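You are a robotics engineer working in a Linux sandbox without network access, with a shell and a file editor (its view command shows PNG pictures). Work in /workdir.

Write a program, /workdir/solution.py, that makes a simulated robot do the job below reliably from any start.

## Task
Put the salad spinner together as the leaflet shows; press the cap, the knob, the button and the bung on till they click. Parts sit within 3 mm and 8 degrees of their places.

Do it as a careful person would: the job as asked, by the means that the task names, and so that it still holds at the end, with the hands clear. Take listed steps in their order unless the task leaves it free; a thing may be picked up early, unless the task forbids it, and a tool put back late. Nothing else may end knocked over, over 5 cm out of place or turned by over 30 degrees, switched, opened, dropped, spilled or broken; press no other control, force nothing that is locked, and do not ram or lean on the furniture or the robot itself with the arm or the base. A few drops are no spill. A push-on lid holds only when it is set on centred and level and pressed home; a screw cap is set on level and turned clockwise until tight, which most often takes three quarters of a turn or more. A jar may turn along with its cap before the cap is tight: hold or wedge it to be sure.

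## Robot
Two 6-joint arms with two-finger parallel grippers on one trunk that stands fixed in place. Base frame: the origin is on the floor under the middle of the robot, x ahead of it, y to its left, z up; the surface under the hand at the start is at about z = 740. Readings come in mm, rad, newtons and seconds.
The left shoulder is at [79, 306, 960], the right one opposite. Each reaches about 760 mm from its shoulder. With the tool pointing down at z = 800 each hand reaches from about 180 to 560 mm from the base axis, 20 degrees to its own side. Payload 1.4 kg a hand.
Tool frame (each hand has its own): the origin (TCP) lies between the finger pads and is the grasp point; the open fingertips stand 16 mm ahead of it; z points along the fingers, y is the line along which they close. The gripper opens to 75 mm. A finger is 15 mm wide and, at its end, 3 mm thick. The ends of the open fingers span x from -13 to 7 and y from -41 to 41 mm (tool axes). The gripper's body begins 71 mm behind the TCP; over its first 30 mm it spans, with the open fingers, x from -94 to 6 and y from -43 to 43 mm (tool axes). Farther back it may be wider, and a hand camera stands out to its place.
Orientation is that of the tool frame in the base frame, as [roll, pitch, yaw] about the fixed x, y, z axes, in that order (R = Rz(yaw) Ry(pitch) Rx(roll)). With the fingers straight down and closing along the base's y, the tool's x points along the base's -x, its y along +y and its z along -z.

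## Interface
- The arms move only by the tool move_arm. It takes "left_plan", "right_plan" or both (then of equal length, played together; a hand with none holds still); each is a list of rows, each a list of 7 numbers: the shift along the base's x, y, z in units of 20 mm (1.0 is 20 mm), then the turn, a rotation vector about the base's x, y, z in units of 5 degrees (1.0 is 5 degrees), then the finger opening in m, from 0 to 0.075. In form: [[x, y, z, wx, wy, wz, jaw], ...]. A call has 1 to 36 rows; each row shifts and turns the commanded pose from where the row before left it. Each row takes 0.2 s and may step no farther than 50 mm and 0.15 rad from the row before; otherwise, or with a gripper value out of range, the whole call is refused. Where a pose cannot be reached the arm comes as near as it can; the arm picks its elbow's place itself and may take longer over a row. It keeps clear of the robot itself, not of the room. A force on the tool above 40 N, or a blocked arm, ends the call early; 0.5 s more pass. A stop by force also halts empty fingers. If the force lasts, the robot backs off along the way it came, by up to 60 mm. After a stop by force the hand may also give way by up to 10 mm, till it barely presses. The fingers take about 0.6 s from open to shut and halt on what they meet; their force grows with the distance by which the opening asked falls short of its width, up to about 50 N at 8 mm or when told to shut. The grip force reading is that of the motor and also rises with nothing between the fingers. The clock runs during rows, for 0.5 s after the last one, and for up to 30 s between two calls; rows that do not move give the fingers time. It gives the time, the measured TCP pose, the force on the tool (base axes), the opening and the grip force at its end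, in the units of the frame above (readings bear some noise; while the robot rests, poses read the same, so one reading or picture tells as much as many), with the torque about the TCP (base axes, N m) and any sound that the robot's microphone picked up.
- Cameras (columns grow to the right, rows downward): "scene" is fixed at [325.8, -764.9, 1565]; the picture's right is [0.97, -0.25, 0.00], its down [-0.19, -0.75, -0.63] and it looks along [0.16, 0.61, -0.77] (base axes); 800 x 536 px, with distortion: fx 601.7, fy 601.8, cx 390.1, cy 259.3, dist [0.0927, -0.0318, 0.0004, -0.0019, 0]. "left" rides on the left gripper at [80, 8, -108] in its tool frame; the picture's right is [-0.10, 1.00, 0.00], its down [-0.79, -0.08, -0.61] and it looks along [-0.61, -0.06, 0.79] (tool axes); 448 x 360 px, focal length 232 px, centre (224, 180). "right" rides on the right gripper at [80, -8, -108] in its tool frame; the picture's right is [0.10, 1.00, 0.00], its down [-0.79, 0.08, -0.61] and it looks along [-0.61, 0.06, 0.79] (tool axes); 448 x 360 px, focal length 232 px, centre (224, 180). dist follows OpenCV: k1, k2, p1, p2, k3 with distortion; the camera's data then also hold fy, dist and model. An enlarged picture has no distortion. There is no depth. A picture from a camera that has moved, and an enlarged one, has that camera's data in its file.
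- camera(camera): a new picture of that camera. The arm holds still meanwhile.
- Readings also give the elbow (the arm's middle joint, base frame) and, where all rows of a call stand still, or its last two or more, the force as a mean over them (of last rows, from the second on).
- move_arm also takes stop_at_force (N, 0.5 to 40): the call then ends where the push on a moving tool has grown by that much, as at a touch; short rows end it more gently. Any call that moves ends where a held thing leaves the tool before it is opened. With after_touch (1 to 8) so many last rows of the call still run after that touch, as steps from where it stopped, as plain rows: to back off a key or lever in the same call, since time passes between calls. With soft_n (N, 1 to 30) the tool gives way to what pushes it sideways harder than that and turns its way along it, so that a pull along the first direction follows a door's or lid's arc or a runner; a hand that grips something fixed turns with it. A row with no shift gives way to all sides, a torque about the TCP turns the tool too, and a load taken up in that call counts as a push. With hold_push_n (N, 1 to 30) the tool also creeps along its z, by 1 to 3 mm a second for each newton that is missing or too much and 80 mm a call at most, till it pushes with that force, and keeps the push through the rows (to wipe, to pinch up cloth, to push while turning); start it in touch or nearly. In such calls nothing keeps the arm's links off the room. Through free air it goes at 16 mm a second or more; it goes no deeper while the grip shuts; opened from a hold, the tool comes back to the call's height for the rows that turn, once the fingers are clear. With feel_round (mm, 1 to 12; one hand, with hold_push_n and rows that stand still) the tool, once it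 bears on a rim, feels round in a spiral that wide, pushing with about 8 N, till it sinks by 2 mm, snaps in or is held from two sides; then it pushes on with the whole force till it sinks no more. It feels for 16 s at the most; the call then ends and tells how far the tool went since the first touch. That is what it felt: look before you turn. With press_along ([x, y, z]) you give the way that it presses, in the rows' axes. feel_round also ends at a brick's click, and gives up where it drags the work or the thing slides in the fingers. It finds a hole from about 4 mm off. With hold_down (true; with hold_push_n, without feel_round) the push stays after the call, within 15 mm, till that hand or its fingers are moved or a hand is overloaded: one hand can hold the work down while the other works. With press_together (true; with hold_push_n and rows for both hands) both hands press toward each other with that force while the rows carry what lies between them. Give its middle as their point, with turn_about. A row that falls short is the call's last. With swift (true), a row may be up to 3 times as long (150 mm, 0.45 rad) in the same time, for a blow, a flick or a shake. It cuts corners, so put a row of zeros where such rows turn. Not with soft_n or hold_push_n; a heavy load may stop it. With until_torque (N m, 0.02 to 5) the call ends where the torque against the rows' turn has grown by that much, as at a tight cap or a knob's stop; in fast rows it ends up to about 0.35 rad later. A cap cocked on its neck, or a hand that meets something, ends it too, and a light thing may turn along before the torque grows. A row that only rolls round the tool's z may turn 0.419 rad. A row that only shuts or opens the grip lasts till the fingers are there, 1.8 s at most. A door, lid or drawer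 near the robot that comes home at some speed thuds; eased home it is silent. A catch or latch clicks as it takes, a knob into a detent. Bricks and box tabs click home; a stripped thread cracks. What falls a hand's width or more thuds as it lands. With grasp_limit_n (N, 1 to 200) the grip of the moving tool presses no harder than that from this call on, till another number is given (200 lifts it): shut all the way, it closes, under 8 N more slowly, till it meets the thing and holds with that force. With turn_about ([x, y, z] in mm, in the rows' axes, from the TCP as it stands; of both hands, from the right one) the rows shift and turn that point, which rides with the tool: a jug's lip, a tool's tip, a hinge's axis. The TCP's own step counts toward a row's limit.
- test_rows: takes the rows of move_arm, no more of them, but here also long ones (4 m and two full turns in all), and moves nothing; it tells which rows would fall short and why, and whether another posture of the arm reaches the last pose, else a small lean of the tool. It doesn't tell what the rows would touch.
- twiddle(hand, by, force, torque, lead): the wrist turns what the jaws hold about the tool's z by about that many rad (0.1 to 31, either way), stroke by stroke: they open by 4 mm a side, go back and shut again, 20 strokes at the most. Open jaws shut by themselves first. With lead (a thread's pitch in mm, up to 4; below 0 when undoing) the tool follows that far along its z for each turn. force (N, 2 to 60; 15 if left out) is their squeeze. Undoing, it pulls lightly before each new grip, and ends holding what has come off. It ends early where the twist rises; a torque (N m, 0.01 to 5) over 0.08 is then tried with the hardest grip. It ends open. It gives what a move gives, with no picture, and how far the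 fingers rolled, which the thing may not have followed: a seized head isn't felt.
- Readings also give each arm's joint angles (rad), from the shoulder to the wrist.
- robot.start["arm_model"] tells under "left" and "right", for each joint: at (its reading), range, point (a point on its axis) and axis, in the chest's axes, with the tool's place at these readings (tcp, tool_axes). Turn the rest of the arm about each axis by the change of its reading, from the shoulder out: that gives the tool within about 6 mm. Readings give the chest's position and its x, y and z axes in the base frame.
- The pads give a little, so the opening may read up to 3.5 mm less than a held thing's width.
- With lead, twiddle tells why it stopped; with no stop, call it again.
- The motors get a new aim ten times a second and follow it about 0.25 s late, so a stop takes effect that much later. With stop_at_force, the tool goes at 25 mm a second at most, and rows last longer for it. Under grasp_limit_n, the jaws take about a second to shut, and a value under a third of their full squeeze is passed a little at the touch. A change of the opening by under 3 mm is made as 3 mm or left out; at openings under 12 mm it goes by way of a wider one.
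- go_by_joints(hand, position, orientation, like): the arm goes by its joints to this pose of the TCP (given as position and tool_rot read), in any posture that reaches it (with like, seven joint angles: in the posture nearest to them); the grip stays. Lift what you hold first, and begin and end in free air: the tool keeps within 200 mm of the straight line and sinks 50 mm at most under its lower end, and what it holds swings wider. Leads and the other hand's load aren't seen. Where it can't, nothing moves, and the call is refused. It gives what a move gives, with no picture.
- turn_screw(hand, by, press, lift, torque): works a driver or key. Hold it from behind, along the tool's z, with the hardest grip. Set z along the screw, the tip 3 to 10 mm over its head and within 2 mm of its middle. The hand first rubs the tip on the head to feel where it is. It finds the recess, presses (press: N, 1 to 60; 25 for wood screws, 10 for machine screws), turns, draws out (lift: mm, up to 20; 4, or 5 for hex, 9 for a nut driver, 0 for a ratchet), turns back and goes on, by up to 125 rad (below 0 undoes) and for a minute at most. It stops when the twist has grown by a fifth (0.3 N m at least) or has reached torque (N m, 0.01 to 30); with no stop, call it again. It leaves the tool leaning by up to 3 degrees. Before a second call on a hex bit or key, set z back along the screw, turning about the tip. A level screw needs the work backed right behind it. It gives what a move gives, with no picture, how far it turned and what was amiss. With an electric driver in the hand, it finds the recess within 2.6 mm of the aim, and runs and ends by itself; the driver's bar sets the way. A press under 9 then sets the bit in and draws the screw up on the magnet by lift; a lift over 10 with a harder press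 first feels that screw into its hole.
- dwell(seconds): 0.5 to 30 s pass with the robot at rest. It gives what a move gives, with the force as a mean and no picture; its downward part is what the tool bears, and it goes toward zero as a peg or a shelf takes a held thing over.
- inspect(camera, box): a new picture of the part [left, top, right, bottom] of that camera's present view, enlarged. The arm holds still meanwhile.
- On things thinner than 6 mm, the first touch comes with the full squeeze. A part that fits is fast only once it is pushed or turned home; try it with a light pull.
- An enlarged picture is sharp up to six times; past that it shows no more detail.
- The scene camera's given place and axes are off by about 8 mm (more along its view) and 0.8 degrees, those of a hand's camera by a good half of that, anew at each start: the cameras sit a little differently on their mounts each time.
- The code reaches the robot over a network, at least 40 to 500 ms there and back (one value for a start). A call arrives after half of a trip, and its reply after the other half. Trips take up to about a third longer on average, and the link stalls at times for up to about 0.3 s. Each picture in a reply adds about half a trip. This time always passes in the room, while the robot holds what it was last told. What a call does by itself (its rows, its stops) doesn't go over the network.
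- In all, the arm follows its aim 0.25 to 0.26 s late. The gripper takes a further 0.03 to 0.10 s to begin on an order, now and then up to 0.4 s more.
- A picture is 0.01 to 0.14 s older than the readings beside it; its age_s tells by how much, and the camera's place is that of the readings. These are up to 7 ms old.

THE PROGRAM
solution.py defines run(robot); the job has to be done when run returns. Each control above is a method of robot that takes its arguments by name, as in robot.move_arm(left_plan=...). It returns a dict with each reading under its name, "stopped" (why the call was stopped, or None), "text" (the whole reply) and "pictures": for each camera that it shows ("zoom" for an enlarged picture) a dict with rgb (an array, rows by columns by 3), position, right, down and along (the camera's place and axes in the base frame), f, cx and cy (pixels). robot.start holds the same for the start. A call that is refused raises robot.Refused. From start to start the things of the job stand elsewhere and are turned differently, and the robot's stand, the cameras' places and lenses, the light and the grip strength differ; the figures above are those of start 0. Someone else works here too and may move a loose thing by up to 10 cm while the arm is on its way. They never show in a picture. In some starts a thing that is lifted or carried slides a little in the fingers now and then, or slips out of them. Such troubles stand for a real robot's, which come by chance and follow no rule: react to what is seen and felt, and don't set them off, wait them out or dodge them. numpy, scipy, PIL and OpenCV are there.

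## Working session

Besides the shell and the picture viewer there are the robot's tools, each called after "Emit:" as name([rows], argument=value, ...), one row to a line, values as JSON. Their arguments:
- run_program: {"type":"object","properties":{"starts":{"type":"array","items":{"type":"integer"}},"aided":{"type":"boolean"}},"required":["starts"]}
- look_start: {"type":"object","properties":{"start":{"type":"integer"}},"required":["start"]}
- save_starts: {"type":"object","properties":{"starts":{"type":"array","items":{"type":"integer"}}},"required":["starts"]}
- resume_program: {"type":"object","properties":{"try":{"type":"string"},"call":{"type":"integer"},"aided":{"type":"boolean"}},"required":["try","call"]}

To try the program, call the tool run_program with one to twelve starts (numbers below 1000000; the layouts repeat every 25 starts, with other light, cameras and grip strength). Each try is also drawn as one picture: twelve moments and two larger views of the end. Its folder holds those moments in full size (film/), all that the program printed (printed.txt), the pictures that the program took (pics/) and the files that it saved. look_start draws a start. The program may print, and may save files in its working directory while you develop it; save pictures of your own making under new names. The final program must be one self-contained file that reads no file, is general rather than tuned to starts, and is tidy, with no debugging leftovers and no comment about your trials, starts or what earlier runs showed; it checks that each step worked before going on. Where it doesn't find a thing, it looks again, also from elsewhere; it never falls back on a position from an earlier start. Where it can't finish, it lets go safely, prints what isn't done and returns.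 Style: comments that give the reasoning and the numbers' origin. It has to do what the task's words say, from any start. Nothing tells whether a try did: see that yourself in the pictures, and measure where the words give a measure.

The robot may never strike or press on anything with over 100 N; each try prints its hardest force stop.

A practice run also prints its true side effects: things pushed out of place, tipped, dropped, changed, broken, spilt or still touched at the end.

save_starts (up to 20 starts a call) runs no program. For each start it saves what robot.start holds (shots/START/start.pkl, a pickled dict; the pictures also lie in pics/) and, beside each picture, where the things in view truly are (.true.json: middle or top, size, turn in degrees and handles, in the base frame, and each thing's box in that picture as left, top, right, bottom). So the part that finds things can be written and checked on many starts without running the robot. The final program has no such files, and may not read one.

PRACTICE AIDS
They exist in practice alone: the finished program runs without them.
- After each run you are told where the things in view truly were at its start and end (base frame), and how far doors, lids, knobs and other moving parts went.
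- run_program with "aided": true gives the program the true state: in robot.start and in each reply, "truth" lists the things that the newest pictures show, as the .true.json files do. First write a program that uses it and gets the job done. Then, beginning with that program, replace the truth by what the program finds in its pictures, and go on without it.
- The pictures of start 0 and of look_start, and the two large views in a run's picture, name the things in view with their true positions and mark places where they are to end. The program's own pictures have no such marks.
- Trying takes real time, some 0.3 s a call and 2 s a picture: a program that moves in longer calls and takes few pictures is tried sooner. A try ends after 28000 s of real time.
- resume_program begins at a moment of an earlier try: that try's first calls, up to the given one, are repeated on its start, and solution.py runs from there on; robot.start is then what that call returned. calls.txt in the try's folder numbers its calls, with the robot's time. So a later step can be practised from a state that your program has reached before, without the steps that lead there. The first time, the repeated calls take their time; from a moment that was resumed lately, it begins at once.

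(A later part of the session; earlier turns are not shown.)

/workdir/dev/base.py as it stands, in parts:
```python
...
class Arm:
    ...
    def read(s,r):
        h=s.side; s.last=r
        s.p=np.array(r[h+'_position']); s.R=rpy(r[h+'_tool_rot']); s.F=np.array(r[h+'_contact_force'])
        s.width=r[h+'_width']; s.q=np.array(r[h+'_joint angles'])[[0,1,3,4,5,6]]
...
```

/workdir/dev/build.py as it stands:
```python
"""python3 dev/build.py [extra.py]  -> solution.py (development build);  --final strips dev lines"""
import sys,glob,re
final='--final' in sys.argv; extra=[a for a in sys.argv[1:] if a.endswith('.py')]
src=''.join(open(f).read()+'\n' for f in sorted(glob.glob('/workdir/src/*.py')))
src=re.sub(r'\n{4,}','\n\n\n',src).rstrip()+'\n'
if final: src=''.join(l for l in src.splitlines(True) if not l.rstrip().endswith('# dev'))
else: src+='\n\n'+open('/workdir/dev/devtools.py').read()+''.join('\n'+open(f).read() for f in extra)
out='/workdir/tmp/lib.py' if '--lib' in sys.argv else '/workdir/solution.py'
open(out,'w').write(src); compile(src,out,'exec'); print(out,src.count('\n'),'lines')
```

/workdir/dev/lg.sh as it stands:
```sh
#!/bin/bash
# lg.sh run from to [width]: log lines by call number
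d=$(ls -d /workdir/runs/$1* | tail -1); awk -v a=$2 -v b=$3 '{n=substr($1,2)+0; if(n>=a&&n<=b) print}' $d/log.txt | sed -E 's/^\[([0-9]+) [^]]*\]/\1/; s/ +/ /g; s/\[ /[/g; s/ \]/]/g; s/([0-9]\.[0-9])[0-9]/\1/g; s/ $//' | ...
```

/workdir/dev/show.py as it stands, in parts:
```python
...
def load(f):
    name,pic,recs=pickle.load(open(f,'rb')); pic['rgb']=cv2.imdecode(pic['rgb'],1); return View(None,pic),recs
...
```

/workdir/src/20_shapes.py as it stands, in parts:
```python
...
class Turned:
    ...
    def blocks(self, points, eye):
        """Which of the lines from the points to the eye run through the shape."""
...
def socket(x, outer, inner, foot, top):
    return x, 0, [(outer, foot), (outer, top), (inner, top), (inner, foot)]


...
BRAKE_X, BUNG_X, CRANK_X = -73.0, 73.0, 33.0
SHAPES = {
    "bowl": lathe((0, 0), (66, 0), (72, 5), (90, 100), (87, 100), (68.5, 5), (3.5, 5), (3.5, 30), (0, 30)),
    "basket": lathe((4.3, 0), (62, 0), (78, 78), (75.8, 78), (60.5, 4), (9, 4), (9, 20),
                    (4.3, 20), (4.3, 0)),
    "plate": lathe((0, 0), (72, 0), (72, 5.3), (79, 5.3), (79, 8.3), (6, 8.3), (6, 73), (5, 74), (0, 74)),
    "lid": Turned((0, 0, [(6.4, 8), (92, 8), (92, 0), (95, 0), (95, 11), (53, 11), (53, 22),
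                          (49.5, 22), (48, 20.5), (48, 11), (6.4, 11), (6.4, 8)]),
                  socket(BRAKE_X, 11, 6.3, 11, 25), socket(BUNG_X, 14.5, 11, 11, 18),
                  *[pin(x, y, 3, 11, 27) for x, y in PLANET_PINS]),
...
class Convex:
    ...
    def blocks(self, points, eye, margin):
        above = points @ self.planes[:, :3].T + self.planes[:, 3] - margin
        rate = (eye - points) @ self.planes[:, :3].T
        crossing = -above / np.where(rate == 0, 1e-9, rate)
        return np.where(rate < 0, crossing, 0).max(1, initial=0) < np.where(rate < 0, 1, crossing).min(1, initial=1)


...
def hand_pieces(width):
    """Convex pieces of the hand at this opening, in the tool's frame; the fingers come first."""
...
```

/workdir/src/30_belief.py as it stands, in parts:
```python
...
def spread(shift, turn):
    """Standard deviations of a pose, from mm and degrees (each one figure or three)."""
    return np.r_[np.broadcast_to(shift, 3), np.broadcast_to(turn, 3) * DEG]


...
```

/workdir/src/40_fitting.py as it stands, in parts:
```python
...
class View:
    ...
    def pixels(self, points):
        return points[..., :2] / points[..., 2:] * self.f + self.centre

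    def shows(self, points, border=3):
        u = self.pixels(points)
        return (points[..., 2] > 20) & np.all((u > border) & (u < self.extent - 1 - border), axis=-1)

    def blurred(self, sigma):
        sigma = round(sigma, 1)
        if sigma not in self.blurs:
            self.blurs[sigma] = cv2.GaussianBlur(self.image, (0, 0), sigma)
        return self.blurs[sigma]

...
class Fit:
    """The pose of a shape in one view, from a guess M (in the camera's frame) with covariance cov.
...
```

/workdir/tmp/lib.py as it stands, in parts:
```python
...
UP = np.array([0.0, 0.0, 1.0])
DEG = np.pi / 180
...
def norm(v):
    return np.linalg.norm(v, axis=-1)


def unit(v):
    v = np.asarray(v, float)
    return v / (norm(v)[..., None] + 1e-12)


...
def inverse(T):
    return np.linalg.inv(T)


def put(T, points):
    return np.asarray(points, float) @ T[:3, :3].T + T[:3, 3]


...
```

```bash
cd /workdir; ls runs/016*/ runs/016*/ck; cat runs/016*/printed.txt | tail -30; dev/lg.sh 016 0 999 200 | grep -v ' fit .* ok' | tail -120
```

```text
runs/016_start26/:
calls.txt
ck
film
film.png
log.txt
pics
printed.txt
solution.py
v

runs/016_start26/ck:
0027_basket.pkl
0064_on_basket.pkl
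0071_plate.pkl
0098_on_plate.pkl
0103_lid.pkl
0138_on_lid.pkl
0147_sun.pkl
0181_on_sun.pkl
0194_planet.pkl
Traceback (most recent call last):
  File "solution.py", line 1530, in run
    try: take(b,p,c); Fitting(b,seat,c).run(); break
                      ~~~~~~~~~~~~~~~~~~~~~^^
  File "solution.py", line 1399, in run
    stored = self.enter()
  File "solution.py", line 1365, in enter
    self.call_helper()
    ~~~~~~~~~~~~~~~~^^
  File "solution.py", line 1331, in call_helper
    bench.travel(helper, spot)
    ~~~~~~~~~~~~^^^^^^^^^^^^^^
  File "solution.py", line 1095, in travel
    self.drive(arm, [tool_at(arm.side, q) for q in path], 28 if arm.load else 42, rest=1)
    ~~~~~~~~~~^^^^^^^^^^^^^^^^^^^^^^^^^^^^^^^^^^^^^^^^^^^^^^^^^^^^^^^^^^^^^^^^^^^^^^^^^^^
  File "solution.py", line 1086, in drive
    raise Trouble(f"the {arm.side} arm was stopped: {reply['stopped'] or 'out of reach'}")
<run_path>.Trouble: the left arm was stopped: out of reach
131 steer 61.0 at [0.4 -0.3 61.0] slant 0.0 doubt 0.4
133 fit scene plate not visible
134 fit left plate not visible
134 seen at [-0.1 -0.3 61.0] slant 0.1 doubt 0.3
135 move r 1 [0.2 0.2 -2.] -> [524.9 -11.2 917.8] F [4.5 2.5 -0.3] w 4.4 57.0
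135 steer 59.1 at [-0.0 -0.3 58.6] slant 0.1 doubt 0.4
136 move r 1 [0.1 0.2 -2.] -> [524.6 -10.2 917.3] F [4.2 3.3 -1.1] w 4.4 56.6
136 steer 56.6 at [-0.3 0.7 58.1] slant 0.1 doubt 0.4
137 move r 1 [0.4 -0.8 -2.] -> [526. -10.8 916.6] F [3.3 2.2 -0.6] w 4.4 56.9
137 steer 56.1 at [0.4 1.3 57.6] slant 0.3 doubt 0.5
138 move r 1 [-0.3 -1.4 -2.] -> [524.6 -12.6 911.1] F [5.4 3.7 -0.9] w 4.4 57.2
138 steer 55.6 at [-0.8 -0.6 51.9] slant 0.1 doubt 0.5
139 move r 2 [0.9 0.5 -7.] -> [525.4 -12.2 907.5] F [2.3 1.9 -0.7] w 4.4 57.0
139 steer 45.0 at [0.0 -0.0 48.5] slant 0.3 doubt 0.5
140 move r 2 [0.0 -0.0 -7.] -> [525.1 -12.4 902.4] F [0.5 0.4 -1.1] w 4.4 57.0
140 steer 41.6 at [-0.2 -0.1 43.5] slant 0.3 doubt 0.5
141 move r 2 [0.3 0.1 -7.] -> [525.8 -12.3 897.] F [-0.4 -0.2 -0.8] w 4.4 56.6
141 steer 36.5 at [0.5 -0.0 38.1] slant 0.4 doubt 0.5
142 move r 2 [-0.4 -0. -7.] -> [525.8 -11.9 890.1] F [0.7 -0.7 0.5] w 4.4 56.7
142 steer 31.2 at [0.8 0.1 31.3] slant 0.5 doubt 0.6
143 move r 2 [0. 0. 0.] -> [529.2 -8.7 891.5] F [0.9 -0.1 1.] w 13.4 0.0
144 move r 10 [0.2 0.4 74.8] -> [533.1 -6.2 968.9] F [-4.6 -2.6 -0.8] w 13.4 0.0
146 fit scene plate not visible
147 seen at [0.0 0.1 0.7] slant 0.2 doubt 0.2
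147 truth [([508.0, 41.0, 846.0], 0, [833.0, 860.0])] [([508.0, 40.0, 790.0], 0, [740.0, 840.0])]
147 ===== sun right lean 35 w 18 drop 2.0 cost 1.1
148 move l 20 [-298.4 423.0 6.8] -> [193.1 534.6 1011.] F [0.7 1.4 1.5] w 75.0 0.0
149 move r 9 [82.5 -111.6 -172.8] -> [611.7 -121.2 795.4] F [-1.4 -1.2 0.5] w 36.4 0.1
152 fit scene sun not visible
153 move r 2 [0.0 3.8 -12.8] -> [612.2 -116.9 781.3] F [-0.1 -0.4 1.1] w 36.4 0.0
155 move r 2 [-1.9 -1.0 -6.9] -> [610.5 -117.8 775.5] F [0.4 -0.1 1.5] w 36.4 0.1
156 move r 2 [1.3 -0.2 -3.8] -> [610.5 -118.2 770.1] F [-5.2 -1.2 1.] w 36.4 0.0
157 move r 1 [1.4 -0.2 1.5] -> [611.6 -117.6 770.5] F [-3.3 -0.6 1.1] w 36.4 0.0
158 move r 1 [0.2 -0.5 1.1] -> [611.8 -117.4 770.3] F [1.6 0.6 -0.5] w 36.4 0.0
159 move r 1 [0.0 -0.6 1.2] -> [612.2 -117.7 770.7] F [-2.2 -0.2 -1.2] w 36.4 0.2
159 at grasp, off [-0.2 -0.6 0.8 -0.1 0.1 -0.2]
160 move r 2 [0. 0. 0.] -> [612.6 -118.1 770.7] F [4.1 1.7 1.] w 17.7 56.9
161 move r 3 [0.0 0.2 21.4] -> [613.9 -116.1 789.9] F [0.4 0.2 -3.2] w 17.7 57.3
162 in hand [-1.5 0.0 -0.1 -0.0 -0.3 0.0]
163 move r 16 [-104.1 150.1 143.8] -> [507.1 28.7 934.5] F [4.3 3.8 1.4] w 17.7 56.8
164 fit right basket not visible
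164 fit right bowl not visible
165 fit right px4.3 lid m0.4 n451 s0.4 BAD d [-0.0 -0.1 0.0] [0.1 0.0 0.0]
166 fit scene plate not visible
166 fit scene sun not visible
166 seen at [-2.5 -3.4 68.] slant 0.8 doubt 0.7
167 move r 1 [2.6 3.4 -8.5] -> [510.5 32. 930.4] F [-4.1 -1.8 -0.6] w 17.7 56.8
167 steer 59.5 at [0.4 -1.1 63.3] slant 0.5 doubt 0.8
168 fit right px4.3 lid m0.3 n424 s4.6 BAD d [-0.7 0.3 -0.1] [-0.2 0.3 0.2]
169 fit scene plate not visible
169 fit scene sun not visible
169 seen at [1.4 -0.4 64.9] slant 0.2 doubt 0.6
170 move l 21 [325.1 -356.9 22.5] -> [517.3 180. 1033.5] F [0.1 0.1 1.4] w 75.0 0.0
171 fit left basket not visible
171 fit left bowl not visible
172 fit right px4.3 lid m0.3 n431 s2.7 BAD d [-0.0 0.2 0.3] [-0.1 0.2 0.1]
173 fit scene plate not visible
173 fit scene sun not visible
174 fit left px3.6 lid m0.4 n409 s0.6 BAD d [0.0 -0.0 0.2] [-0.0 0.0 0.0]
174 fit left px4.1 sun m0.8 n82 s1.6 LOOSE d [0.4 4.4 0.5] [-1.4 1.2 0.0]
174 seen at [2.4 1.6 65.0] slant 2.0 doubt 1.8
175 move r 3 [-2.9 -2.3 -7.3] -> [508.1 30. 917.3] F [5.2 3.7 0.4] w 17.7 57.1
175 steer 58.0 at [-0.3 -0.6 51.5] slant 1.0 doubt 1.8
176 fit right px4.5 lid m0.4 n478 s1.1 BAD d [-0.0 1.1 0.8] [0.3 -0.1 0.0]
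177 fit scene plate not visible
177 fit scene sun not visible
178 fit left px3.6 lid m0.3 n554 s1.8 BAD d [-0.8 -1.7 1.] [-0.2 0.0 0.0]
178 seen at [0.4 -0.3 52.6] slant 0.2 doubt 0.3
179 move r 1 [-0.3 0.3 -2.] -> [507.7 31.2 918.] F [2.9 2.8 1.] w 17.7 57.3
179 steer 50.7 at [0.3 -0.0 52.1] slant 0.2 doubt 0.3
180 move r 1 [-0.2 0.0 -2.] -> [507.6 31.1 916.8] F [2.9 2.4 0.7] w 17.7 56.7
180 steer 50.2 at [0.2 -0.1 51.0] slant 0.2 doubt 0.4
181 move r 1 [-0.2 0.0 -1.2] -> [507.2 30.7 914.3] F [3.4 3.2 1.4] w 17.7 57.4
181 steer 49.8 at [-0.1 -0.4 48.5] slant 0.2 doubt 0.4
182 move r 2 [0.2 0.4 -7.] -> [506.5 31.2 907.8] F [2.7 2.3 1.] w 17.7 56.8
182 steer 41.5 at [-0.7 -0.1 42.0] slant 0.2 doubt 0.4
183 move r 2 [0.7 0.1 -7.] -> [508.1 31.9 904.9] F [-0.5 -0.2 1.2] w 17.7 56.9
183 steer 35.1 at [0.7 0.9 39.2] slant 0.4 doubt 0.4
184 move r 2 [-0.6 -0.9 -7.] -> [508.4 30.8 898.1] F [0.2 -0.4 1.9] w 17.7 56.8
184 steer 32.2 at [0.4 0.6 32.4] slant 0.4 doubt 0.5
185 move r 2 [-0.4 -0.6 -7.] -> [508.1 31. 890.6] F [-0.2 -0.7 1.4] w 17.7 56.9
185 steer 25.5 at [0.4 0.5 24.9] slant 0.4 doubt 0.5
186 move r 2 [-0.3 -0.5 -7.] -> [507.7 31. 884.3] F [0.9 0.8 1.4] w 17.7 57.5
186 steer 17.9 at [0.2 0.3 18.6] slant 0.5 doubt 0.6
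187 move r 2 [-0.2 -0.3 -7.] -> [507.7 30.8 875.9] F [-0.3 -0.4 0.6] w 17.7 57.1
187 steer 11.7 at [0.2 0.2 10.3] slant 0.5 doubt 0.6
188 move r 2 [-0.2 -0.2 -7.] -> [506.7 30.7 870.] F [-0.2 -0.3 0.3] w 17.7 57.1
188 steer 3.3 at [-0.4 -0.3 4.4] slant 0.7 doubt 0.6
189 move r 1 [0.4 0.3 -2.1] -> [507.6 30.9 868.4] F [-0.8 0.9 1.3] w 17.7 57.1
189 steer 2.3 at [0.2 0.1 2.8] slant 0.7 doubt 0.6
190 move r 2 [0. 0. 0.] -> [508.2 30.7 868.] F [0.5 -0.1 1.] w 25.7 0.1
191 move r 10 [0.1 1.9 70.5] -> [510.8 34.5 932.6] F [2.2 1.6 -1.1] w 25.7 0.1
192 fit right px4.4 sun m0.6 n144 s3.1 LOOSE d [-2.7 -2.5 4.2] [1.5 -0.0 0.3]
193 fit scene plate not visible
193 fit scene sun not visible
194 fit left px3.5 lid m0.3 n759 s1.5 BAD d [0.5 -0.6 -0.4] [-0.2 -0.2 0.2]
194 seen at [0.2 0.2 0.7] slant 0.8 doubt 0.5
194 truth [([509.0, 40.0, 853.0], 0, [844.0, 863.0])] [([508.0, 40.0, 790.0], 0, [740.0, 840.0])]
194 ===== planet right lean 40 w 14 drop 1.0 cost 3.2
195 move l 21 [-327.5 358.3 -22.5] -> [192.4 536.9 1010.3] F [1. 1.8 1.3] w 75.0 0.1
196 move r 12 [58.7 -164.8 -138.7] -> [566. -129.1 797.6] F [0. 0.4 1.8] w 31.7 0.0
199 fit scene planet not visible
200 move r 2 [3.6 -3.3 -16.9] -> [568.7 -134.6 781.] F [0.3 0.8 1.2] w 31.7 0.1
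202 move r 2 [0.5 2.4 -7.9] -> [568.8 -132.9 772.4] F [-0.8 -0.3 1.6] w 31.7 0.0
203 move r 1 [0.0 2.3 -2.9] -> [568.8 -131.1 769.] F [-3. -1.6 1.6] w 31.7 0.0
203 at grasp, off [0.1 0.3 0.4 -0.0 -0.0 -0.0]
204 move r 2 [0. 0. 0.] -> [571.7 -130.3 770.6] F [-3.6 -1.4 0.8] w 12.5 56.7
205 move r 3 [0.4 0.3 22.0] -> [572.8 -129.3 788.8] F [0.3 -1.3 -2.5] w 12.5 57.1
206 in hand [-0.4 -0.1 0.5 0.2 -0.2 -0.2]
207 move r 14 [-40.3 166.0 108.1] -> [531.9 37.2 900.8] F [-2. -2.4 -0.6] w 12.5 57.3
208 fit right basket not visible
208 fit right bowl not visible
210 fit scene planet not visible
210 seen at [-0.2 2.6 32.2] slant 0.4 doubt 0.5
211 move r 2 [0.3 -2.6 -12.2] -> [531. 33.4 887.7] F [2.5 2.8 2.1] w 12.5 56.8
211 steer 20.0 at [-1.9 -0.3 18.1] slant 0.9 doubt 0.7
213 fit scene planet not visible
213 seen at [-1.3 -0.9 18.7] slant 0.8 doubt 0.5
214 move l 22 [342.7 -353.0 -68.7] -> [541.2 185.9 993.6] F [0. -0.2 0.9] w 75.0 0.0 left hand out of reach, approached as far as the arm can: row 20 (row 20: the arm would meet the other arm; short b
214 TROUBLE the left arm was stopped: out of reach
```

```bash
cd /workdir; cat dev/mont.py dev/show.py; dev/lg.sh 016 214 214 600; ls runs/016*/v | tr '\n' ' ' | cut -c1-1500; python3 dev/mont.py tmp/m.png 3 600 runs/016*/v/{0145r,0165r,0174l,0176r,0178l,0194l}.jpg
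```

```text
import sys,cv2,numpy as np
# usage: mont.py out cols width files...
out,cols,w=sys.argv[1],int(sys.argv[2]),int(sys.argv[3])
ims=[]
for f in sys.argv[4:]:
    i=cv2.imread(f)
    if i is None: continue
    i=cv2.resize(i,(w,int(i.shape[0]*w/i.shape[1])),interpolation=cv2.INTER_AREA if w<i.shape[1] else cv2.INTER_CUBIC)
    cv2.putText(i,f.split('/')[-1][:-4],(3,14),0,0.5,(0,255,255),1,cv2.LINE_AA); ims.append(i)
h=max(i.shape[0] for i in ims)
ims=[np.pad(i,((0,h-i.shape[0]),(0,0),(0,0))) for i in ims]
while len(ims)%cols: ims.append(ims[0]*0)
cv2.imwrite(out,np.vstack([np.hstack(ims[k:k+cols]) for k in range(0,len(ims),cols)]))
"""python3 dev/show.py out.png cols width pkl[:kind[:zoom]]... : overlay of the present SHAPES, refitted, on saved views"""
import sys
exec(open('/workdir/tmp/lib.py').read()); DEV.quiet=True
def load(f):
    name,pic,recs=pickle.load(open(f,'rb')); pic['rgb']=cv2.imdecode(pic['rgb'],1); return View(None,pic),recs
if __name__=='__main__':
    out,cols,W=sys.argv[1],int(sys.argv[2]),int(sys.argv[3]); tiles=[]
    for a in sys.argv[4:]:
        f,kind,rad=(a.split(':')+['',''])[:3]; v,recs=load(f); items=[]; c=None
        for r in recs:
            if r['kind'] and r['kind']!='board' and (not kind or r['kind'] in kind.split(',')):
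                sh=SHAPES[r['kind']]; fit=Fit(v,sh,r['pose'],np.diag(spread(.5,.5)**2),lambda p:np.zeros(len(p),bool))
                items.append(fit.sample(fit.pose,5 if not rad else 3)[0]); c=put(fit.pose,sh.middle if not rad or '@' not in rad else UP*float(rad.split('@')[1]))
        if rad and c is not None: u=v.pixels(c); h=float(rad.split('@')[0])*v.f/c[2]
        else: u=v.extent/2; h=v.extent[0]/2
        k=W/2/h; A=np.array([[k,0,W/2-k*u[0]],[0,k,W*.4-k*u[1]]]); im=cv2.warpAffine(v.rgb,A,(W,int(W*.8)),flags=cv2.INTER_CUBIC)
        im=(255*(im/255.)**.7).astype(np.uint8)[...,::-1].copy()
        for us in items:
            for p in us@A[:,:2].T+A[:,2]: cv2.circle(im,(int(p[0]*16),int(p[1]*16)),16,(255,0,255),-1,cv2.LINE_AA,4)
        cv2.putText(im,a.split('/')[-1],(4,16),0,.5,(0,255,255),1); tiles.append(im)
    while len(tiles)%cols: tiles.append(0*tiles[0])
    cv2.imwrite(out,np.vstack([np.hstack(tiles[i:i+cols]) for i in range(0,len(tiles),cols)]))
214 move l 22 [342.7 -353.0 -68.7] -> [541.2 185.9 993.6] F [0. -0.2 0.9] w 75.0 0.0 left hand out of reach, approached as far as the arm can: row 20 (row 20: the arm would meet the other arm; short by 39.0 mm and 0.0 rad)
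214 TROUBLE the left arm was stopped: out of reach
0003.pkl 0003s.jpg 0006.pkl 0006l.jpg 0007.pkl 0007l.jpg 0010.pkl 0010l.jpg 0011.pkl 0011l.jpg 0013.pkl 0013l.jpg 0017.pkl 0017r.jpg 0018.pkl 0018r.jpg 0021.pkl 0021r.jpg 0022.pkl 0022r.jpg 0024.pkl 0024r.jpg 0026.pkl 0026r.jpg 0030.pkl 0030l.jpg 0031.pkl 0031s.jpg 0033.pkl 0033l.jpg 0041.pkl 0041l.jpg 0043.pkl 0043l.jpg 0044.pkl 0044l.jpg 0045.pkl 0045s.jpg 0047.pkl 0047l.jpg 0048.pkl 0048s.jpg 0050.pkl 0050r.jpg 0051.pkl 0051l.jpg 0052.pkl 0052s.jpg 0053.pkl 0053r.jpg 0055.pkl 0055l.jpg 0056.pkl 0056s.jpg 0057.pkl 0057r.jpg 0069.pkl 0069l.jpg 0070.pkl 0070s.jpg 0071.pkl 0071r.jpg 0074.pkl 0074l.jpg 0075.pkl 0075l.jpg 0076.pkl 0076s.jpg 0078.pkl 0078l.jpg 0083.pkl 0083l.jpg 0085.pkl 0085l.jpg 0086.pkl 0086l.jpg 0087.pkl 0087s.jpg 0089.pkl 0089l.jpg 0090.pkl 0090s.jpg 0092.pkl 0092l.jpg 0093.pkl 0093s.jpg 0102.pkl 0102l.jpg 0103.pkl 0103s.jpg 0107.pkl 0107r.jpg 0108.pkl 0108s.jpg 0110.pkl 0110r.jpg 0118.pkl 0118r.jpg 0120.pkl 0120r.jpg 0121.pkl 0121r.jpg 0122.pkl 0122s.jpg 0124.pkl 0124r.jpg 0125.pkl 0125s.jpg 0127.pkl 0127l.jpg 0128.pkl 0128r.jpg 0129.pkl 0129s.jpg 0130.pkl 0130l.jpg 0132.pkl 0132r.jpg 0133.pkl 0133s.jpg 0134.pkl 0134l.jpg 0145.pkl 0145r.jpg 0146.pkl 0146s.jpg 0147.pkl 0147l.jpg 0151.pkl 0151r.jpg 0152.pkl 0152s.jpg 0154.pkl 0154r.jpg 0162.pkl 0162r.jpg 0164.pkl 0164r.jpg 0165.pkl 0165r.jpg 0166.pkl 0166s.jpg 0168.pkl 0168r.jpg 0169.pkl 0169s.jpg 0171.pkl 0171l.jpg 0172.pkl 0172r.jpg 0173.pkl 0173s.jpg 0174.pkl 0174l.jpg 0176.pkl 0176r.jpg 0177.pkl 0177s.jpg
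```

View /workdir/tmp/m.png

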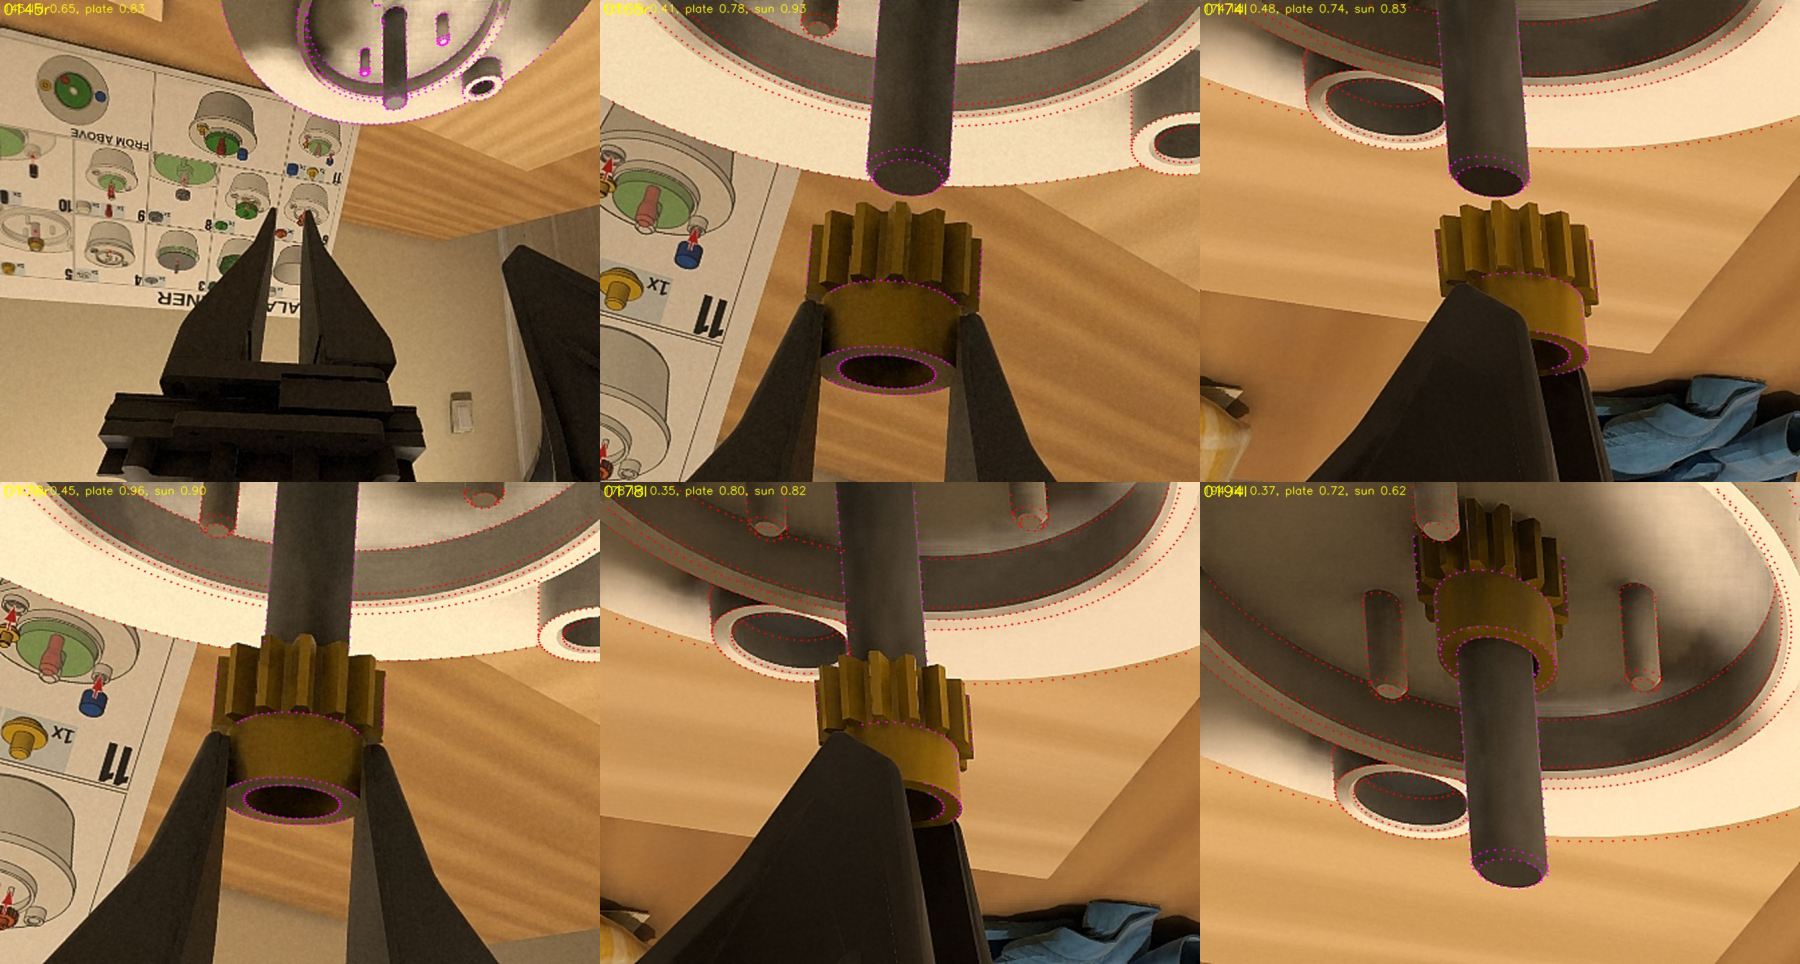

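```bash
cd /workdir; python3 dev/build.py --lib; python3 - <<'E'
import sys; sys.argv=['x']
exec(open('/workdir/dev/show.py').read().split("if __name__")[0])
tiles=[]
for f in ['0165','0178','0194','0209','0212','0110','0154']:
    try: v,recs=load(f'/workdir/runs/016_start26/v/{f}.pkl')
    except Exception as e: print(f,e); continue
    print(f,[(r['kind'],round(r['match'],2),r['count']) for r in recs])
    im=cv2.resize(v.rgb,None,fx=2,fy=2,interpolation=cv2.INTER_CUBIC)
    if f in('0178','0194','0209','0110'): tiles.append((255*(im/255.)**.8).astype(np.uint8)[...,::-1])
cv2.imwrite('tmp/m.png',np.vstack([np.hstack(tiles[:2]),np.hstack(tiles[2:4])]))
E
```

```text
/workdir/tmp/lib.py 1504 lines
0165 [('lid', np.float64(0.41), 451), ('plate', np.float64(0.78), 102), ('sun', np.float64(0.93), 158)]
0178 [('lid', np.float64(0.35), 554), ('plate', np.float64(0.8), 35), ('sun', np.float64(0.82), 68)]
0194 [('lid', np.float64(0.37), 759), ('plate', np.float64(0.72), 95), ('sun', np.float64(0.62), 111)]
0209 [('lid', np.float64(0.51), 383), ('planet', np.float64(0.99), 83)]
0212 [('lid', np.float64(0.56), 401), ('planet', np.float64(0.97), 28)]
0110 [('lid', np.float64(0.57), 791)]
0154 [('sun', np.float64(0.77), 309)]
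```

View /workdir/tmp/m.png

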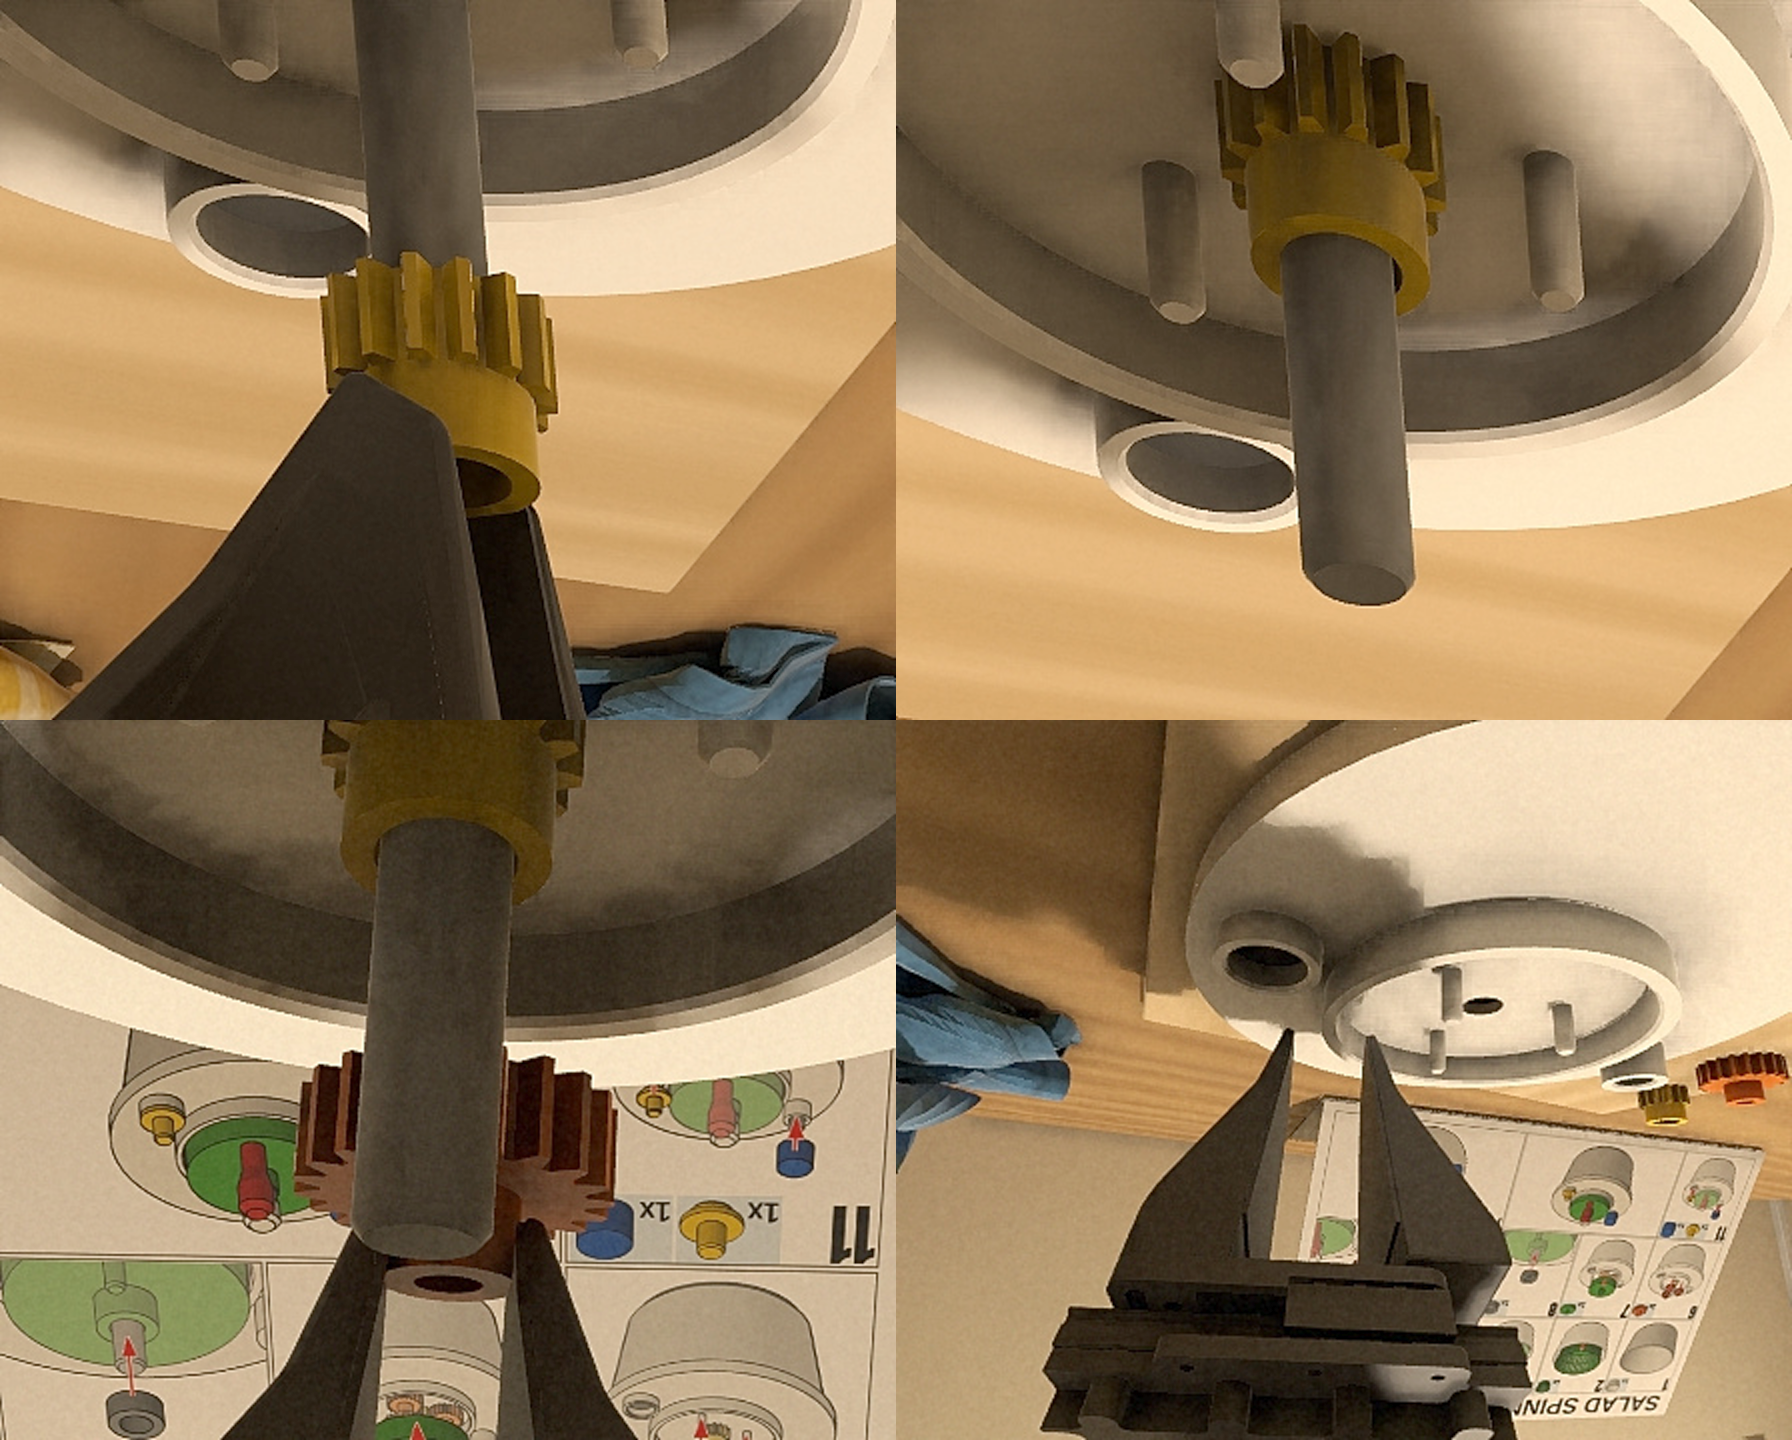

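```bash
cd /workdir; cat > dev/tomo.py <<'E'
"""tomo.py kind out.png x,y,r0,r1,z0,z1 ... : where circles about an axis lie on picture edges, over all saved views"""
import sys,glob
exec(open('/workdir/dev/show.py').read().split("if __name__")[0])
kind,out=sys.argv[1:3]; runs=sys.argv[3].split(','); wins=[list(map(float,a.split(','))) for a in sys.argv[4:]]
sh=SHAPES[kind]; views=[]
for run in runs:
  for f in sorted(glob.glob(f'/workdir/runs/{run}*/v/*.pkl')):
    name,pic,recs=pickle.load(open(f,'rb'))
    rs=[r for r in recs if r['kind']==kind and r['count']>60 and r['match']>.33 and pic['f']/norm(put(r['pose'],sh.middle))>1.6]
    if not rs: continue
    v,_=load(f)
    for r in rs:
        covers=[(inverse(T),SHAPES[k],{}) for k,T,me in r['parts'] if not me]+[(inverse(T),pc,{'margin':1.5}) for s,T,w,q in r['arms'] for pc in hand_pieces(round(w))[:5]]
        def hid(p,covers=covers,cam=r['cam']):
            p=put(cam,p); h=np.zeros(len(p),bool)
            for back,s,m in covers: h|=s.blocks(put(back,p),put(back,cam[:3,3]),**m)
            return h
        fit=Fit(v,sh,r['pose'],np.diag(spread(.8,.6)**2),hid)
        if fit.match>.33: views.append((v,fit.pose,hid,fit.match,f))
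print(len(views),'views, mean match',np.mean([v[3] for v in views]).round(3))
tiles=[]
for x,y,r0,r1,z0,z1 in wins:
    rs=np.arange(r0,r1,.1); zs=np.arange(z0,z1,.1); S=np.zeros((len(zs),len(rs))); N=S+1e-6; R,Z=np.meshgrid(rs,zs)
    cr=sh.creases[(np.abs(sh.creases[:,0]-x)<.5)&(np.abs(sh.creases[:,1]-y)<.5)]
    near=np.argmin((R[...,None]-cr[:,2])**2+(Z[...,None]-cr[:,3])**2,-1)
    for v,M,hid,m,f in views:
        im=v.blurred(.8); gx=cv2.Sobel(im,-1,1,0)/8; gy=cv2.Sobel(im,-1,0,1)/8; eye=inverse(M)[:3,3]
        for a in np.arange(0,360,7.5)*DEG:
            o=np.array([np.cos(a),np.sin(a),0]); c=o*cr[:,2:3]+cr[:,[0,1,3]]
            nn=o*(cr[:,4:5]+cr[:,6:7])+UP*(cr[:,5:6]+cr[:,7:8])
            if not v.shows(put(M,c)).any(): continue
            vis=~sh.blocks(c+.4*nn,eye)&~hid(put(M,c))
            if not vis.any(): continue
            P=put(M,o*R[...,None]+UP*Z[...,None]+[x,y,0]); u=v.pixels(P).astype(np.float32); ok=v.shows(P)&vis[near]
            t=unit(v.pixels(P[0,0]+M[:3,:3]@[-o[1],o[0],0])-u[0,0]); n=np.float32([t[1],-t[0]])
            g=norm(cv2.remap(gx,u[...,0],u[...,1],cv2.INTER_LINEAR)*n[0]+cv2.remap(gy,u[...,0],u[...,1],cv2.INTER_LINEAR)*n[1])
            S+=ok*g/(g+.04); N+=ok
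    A=S/(N+3); k=min(700/len(rs),700/len(zs)); lo,hi=np.percentile(A,5),A.max()
    im=cv2.applyColorMap(np.uint8(255*np.clip((cv2.resize(A[::-1],None,fx=k,fy=k,interpolation=cv2.INTER_CUBIC)-lo)/(hi-lo),0,1)),cv2.COLORMAP_INFERNO)
    px=lambda r,z:(int((r-r0+.05)*10*k),int((zs[-1]+.05-z)*10*k))
    for b in sh.bands[(np.abs(sh.bands[:,0]-x)<.5)&(np.abs(sh.bands[:,1]-y)<.5)]: cv2.line(im,px(*b[2:4]),px(*b[4:6]),(0,255,0),1)
    pk=np.argwhere((A==cv2.dilate(A,np.ones((9,9))))&(A>lo+.35*(hi-lo)))
    print((x,y),[(round(float(rs[j]),1),round(float(zs[i]),1),round(float(A[i,j]),2)) for i,j in sorted(pk,key=lambda p:-A[tuple(p)])[:10]])
    tiles.append(cv2.copyMakeBorder(im,0,max(0,700-im.shape[0]),0,6,0)[:700])
cv2.imwrite(out,np.hstack(tiles))
E
time python3 dev/tomo.py lid tmp/m.png 014,015,016 0,0,44,57,8,25 0,0,89,98,-3,14 73,0,7,17,8,22 -73,0,3,14,8,28 0,25.5,0,5,8,30
```

```text
71 views, mean match 0.469
(0.0, 0.0) [(48.2, 21.4, 0.6), (48.0, 10.8, 0.55), (53.1, 22.0, 0.45), (53.0, 10.0, 0.44), (52.5, 8.6, 0.42), (50.0, 19.9, 0.38), (51.6, 20.7, 0.36)]
(0.0, 0.0) [(95.1, 10.9, 0.66), (95.1, -0.1, 0.64)]
(73.0, 0.0) [(10.8, 17.5, 0.72), (10.8, 11.5, 0.61), (11.4, 14.5, 0.6), (14.5, 18.4, 0.57), (11.6, 19.5, 0.57), (14.7, 13.1, 0.47), (15.1, 14.6, 0.47), (14.6, 11.2, 0.46), (7.2, 14.8, 0.46)]
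(-73.0, 0.0) [(6.5, 23.6, 0.68), (6.2, 11.7, 0.65), (8.6, 18.0, 0.64), (5.0, 14.6, 0.61), (4.1, 16.6, 0.61), (3.7, 17.5, 0.61), (7.4, 24.9, 0.6), (11.0, 10.8, 0.6), (10.9, 24.8, 0.55), (3.0, 21.9, 0.45)]
(0.0, 25.5) [(3.0, 10.8, 0.67), (0.4, 8.9, 0.56), (2.1, 26.8, 0.52), (3.2, 14.1, 0.51), (3.2, 14.6, 0.51), (3.2, 24.0, 0.49), (3.2, 18.2, 0.49), (3.2, 17.1, 0.48), (3.3, 22.0, 0.47), (3.3, 19.4, 0.46)]
real	0m53.344s
user	0m51.866s
sys	0m1.222s
```

View /workdir/tmp/m.png

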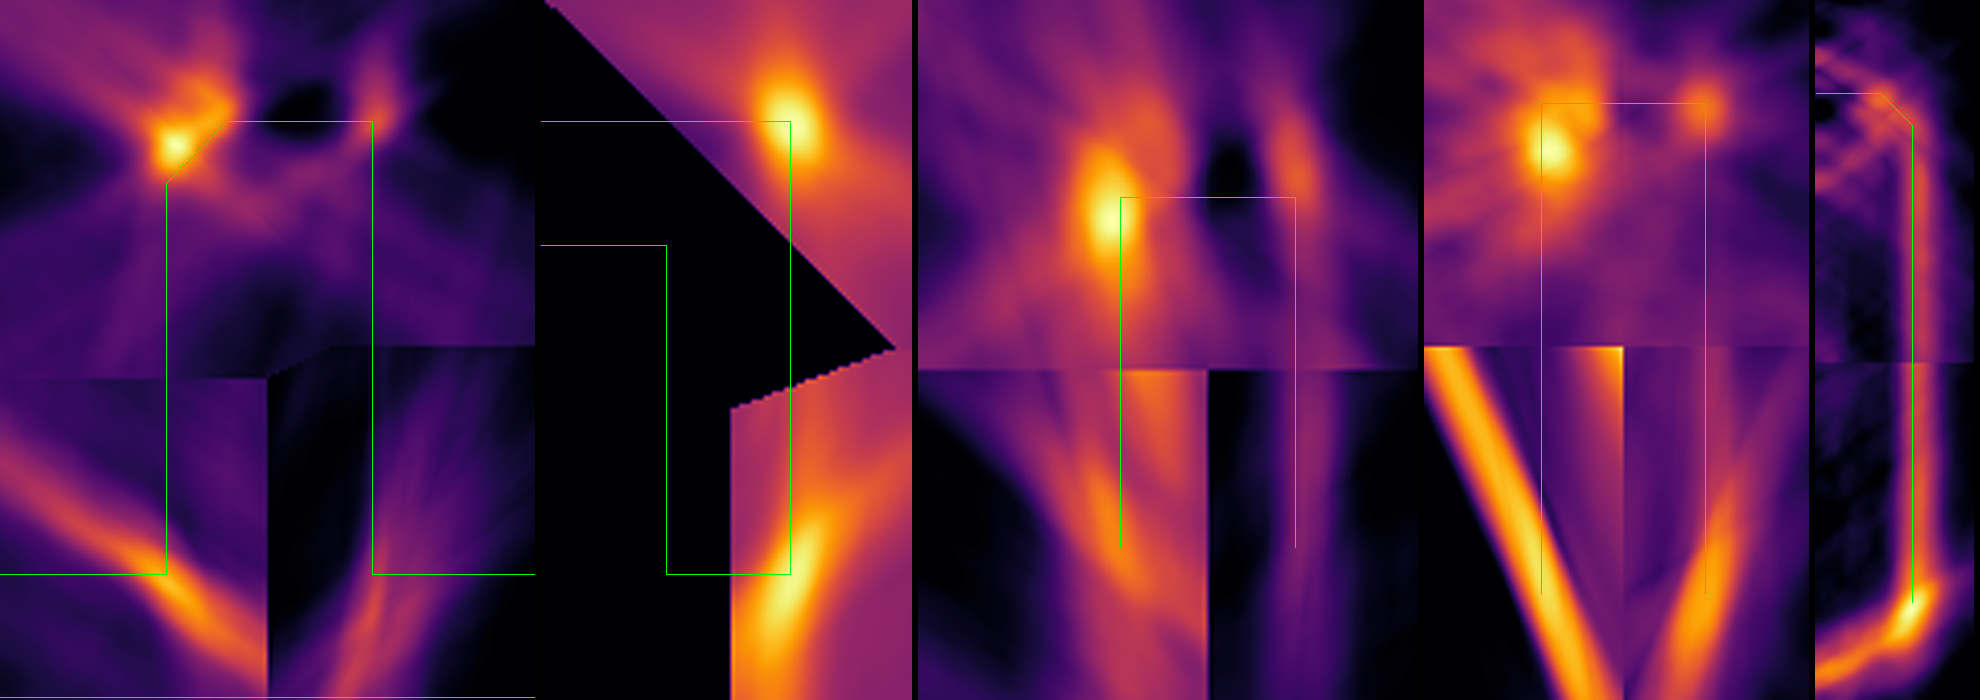

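```bash
cd /workdir; python3 - <<'E'
import re
p='src/20_shapes.py'; s=open(p).read()
s=s.replace("""    return x, 0, [(outer, foot), (outer, top), (inner, top), (inner, foot)]""","""    return x, 0, [(outer, foot), (outer, top), (inner + 1.2, top), (inner, top - 1.2), (inner, foot)]""")
s=s.replace("""(95, 11), (53, 11), (53, 22),
                          (49.5, 22), (48, 20.5), (48, 11),""","""(95, 11), (53, 11), (53, 23),
                          (49.2, 23), (48, 21.8), (48, 11),""")
s=s.replace("socket(BRAKE_X, 11, 6.3, 11, 25), socket(BUNG_X, 14.5, 11, 11, 18)","socket(BRAKE_X, 11, 6.4, 11, 25), socket(BUNG_X, 14.5, 10.8, 11, 19)")
open(p,'w').write(s)
E
python3 dev/build.py --lib;  python3 dev/tomo.py lid tmp/m.png 014,015,016 0,0,44,57,8,26 0,0,89,98,-3,14 73,0,7,17,8,22 -73,0,3,14,8,28 0,25.5,0,5,8,30 0,0,3,10,5,14
```

```text
/workdir/tmp/lib.py 1504 lines
75 views, mean match 0.654
(0.0, 0.0) [(48.0, 22.1, 0.66), (48.2, 10.9, 0.63), (49.0, 23.0, 0.59), (53.0, 23.0, 0.5), (53.0, 11.0, 0.47)]
(0.0, 0.0) [(95.0, 11.0, 0.69), (95.0, -0.1, 0.65)]
(73.0, 0.0) [(10.8, 17.8, 0.74), (11.0, 11.1, 0.64), (14.4, 19.0, 0.6), (11.8, 19.1, 0.59), (11.6, 14.4, 0.58), (11.2, 8.0, 0.53), (14.7, 13.3, 0.47)]
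(-73.0, 0.0) [(6.5, 24.0, 0.72), (5.9, 12.6, 0.64), (6.5, 11.0, 0.63), (7.4, 24.8, 0.62), (4.5, 15.9, 0.6), (3.8, 17.4, 0.6), (6.7, 22.4, 0.59), (8.6, 17.4, 0.58), (11.0, 10.7, 0.58), (11.0, 25.0, 0.56)]
(0.0, 25.5) [(3.0, 10.9, 0.71), (2.0, 26.9, 0.68), (3.0, 26.0, 0.55), (0.0, 25.5, 0.54), (0.0, 28.2, 0.53), (3.2, 14.6, 0.51), (3.2, 23.6, 0.49), (3.2, 18.5, 0.49), (3.2, 17.1, 0.48), (3.3, 20.4, 0.44)]
(0.0, 0.0) [(6.7, 11.0, 0.86), (7.0, 9.5, 0.82), (5.1, 9.6, 0.62), (5.2, 8.6, 0.55), (4.7, 5.0, 0.46)]
```

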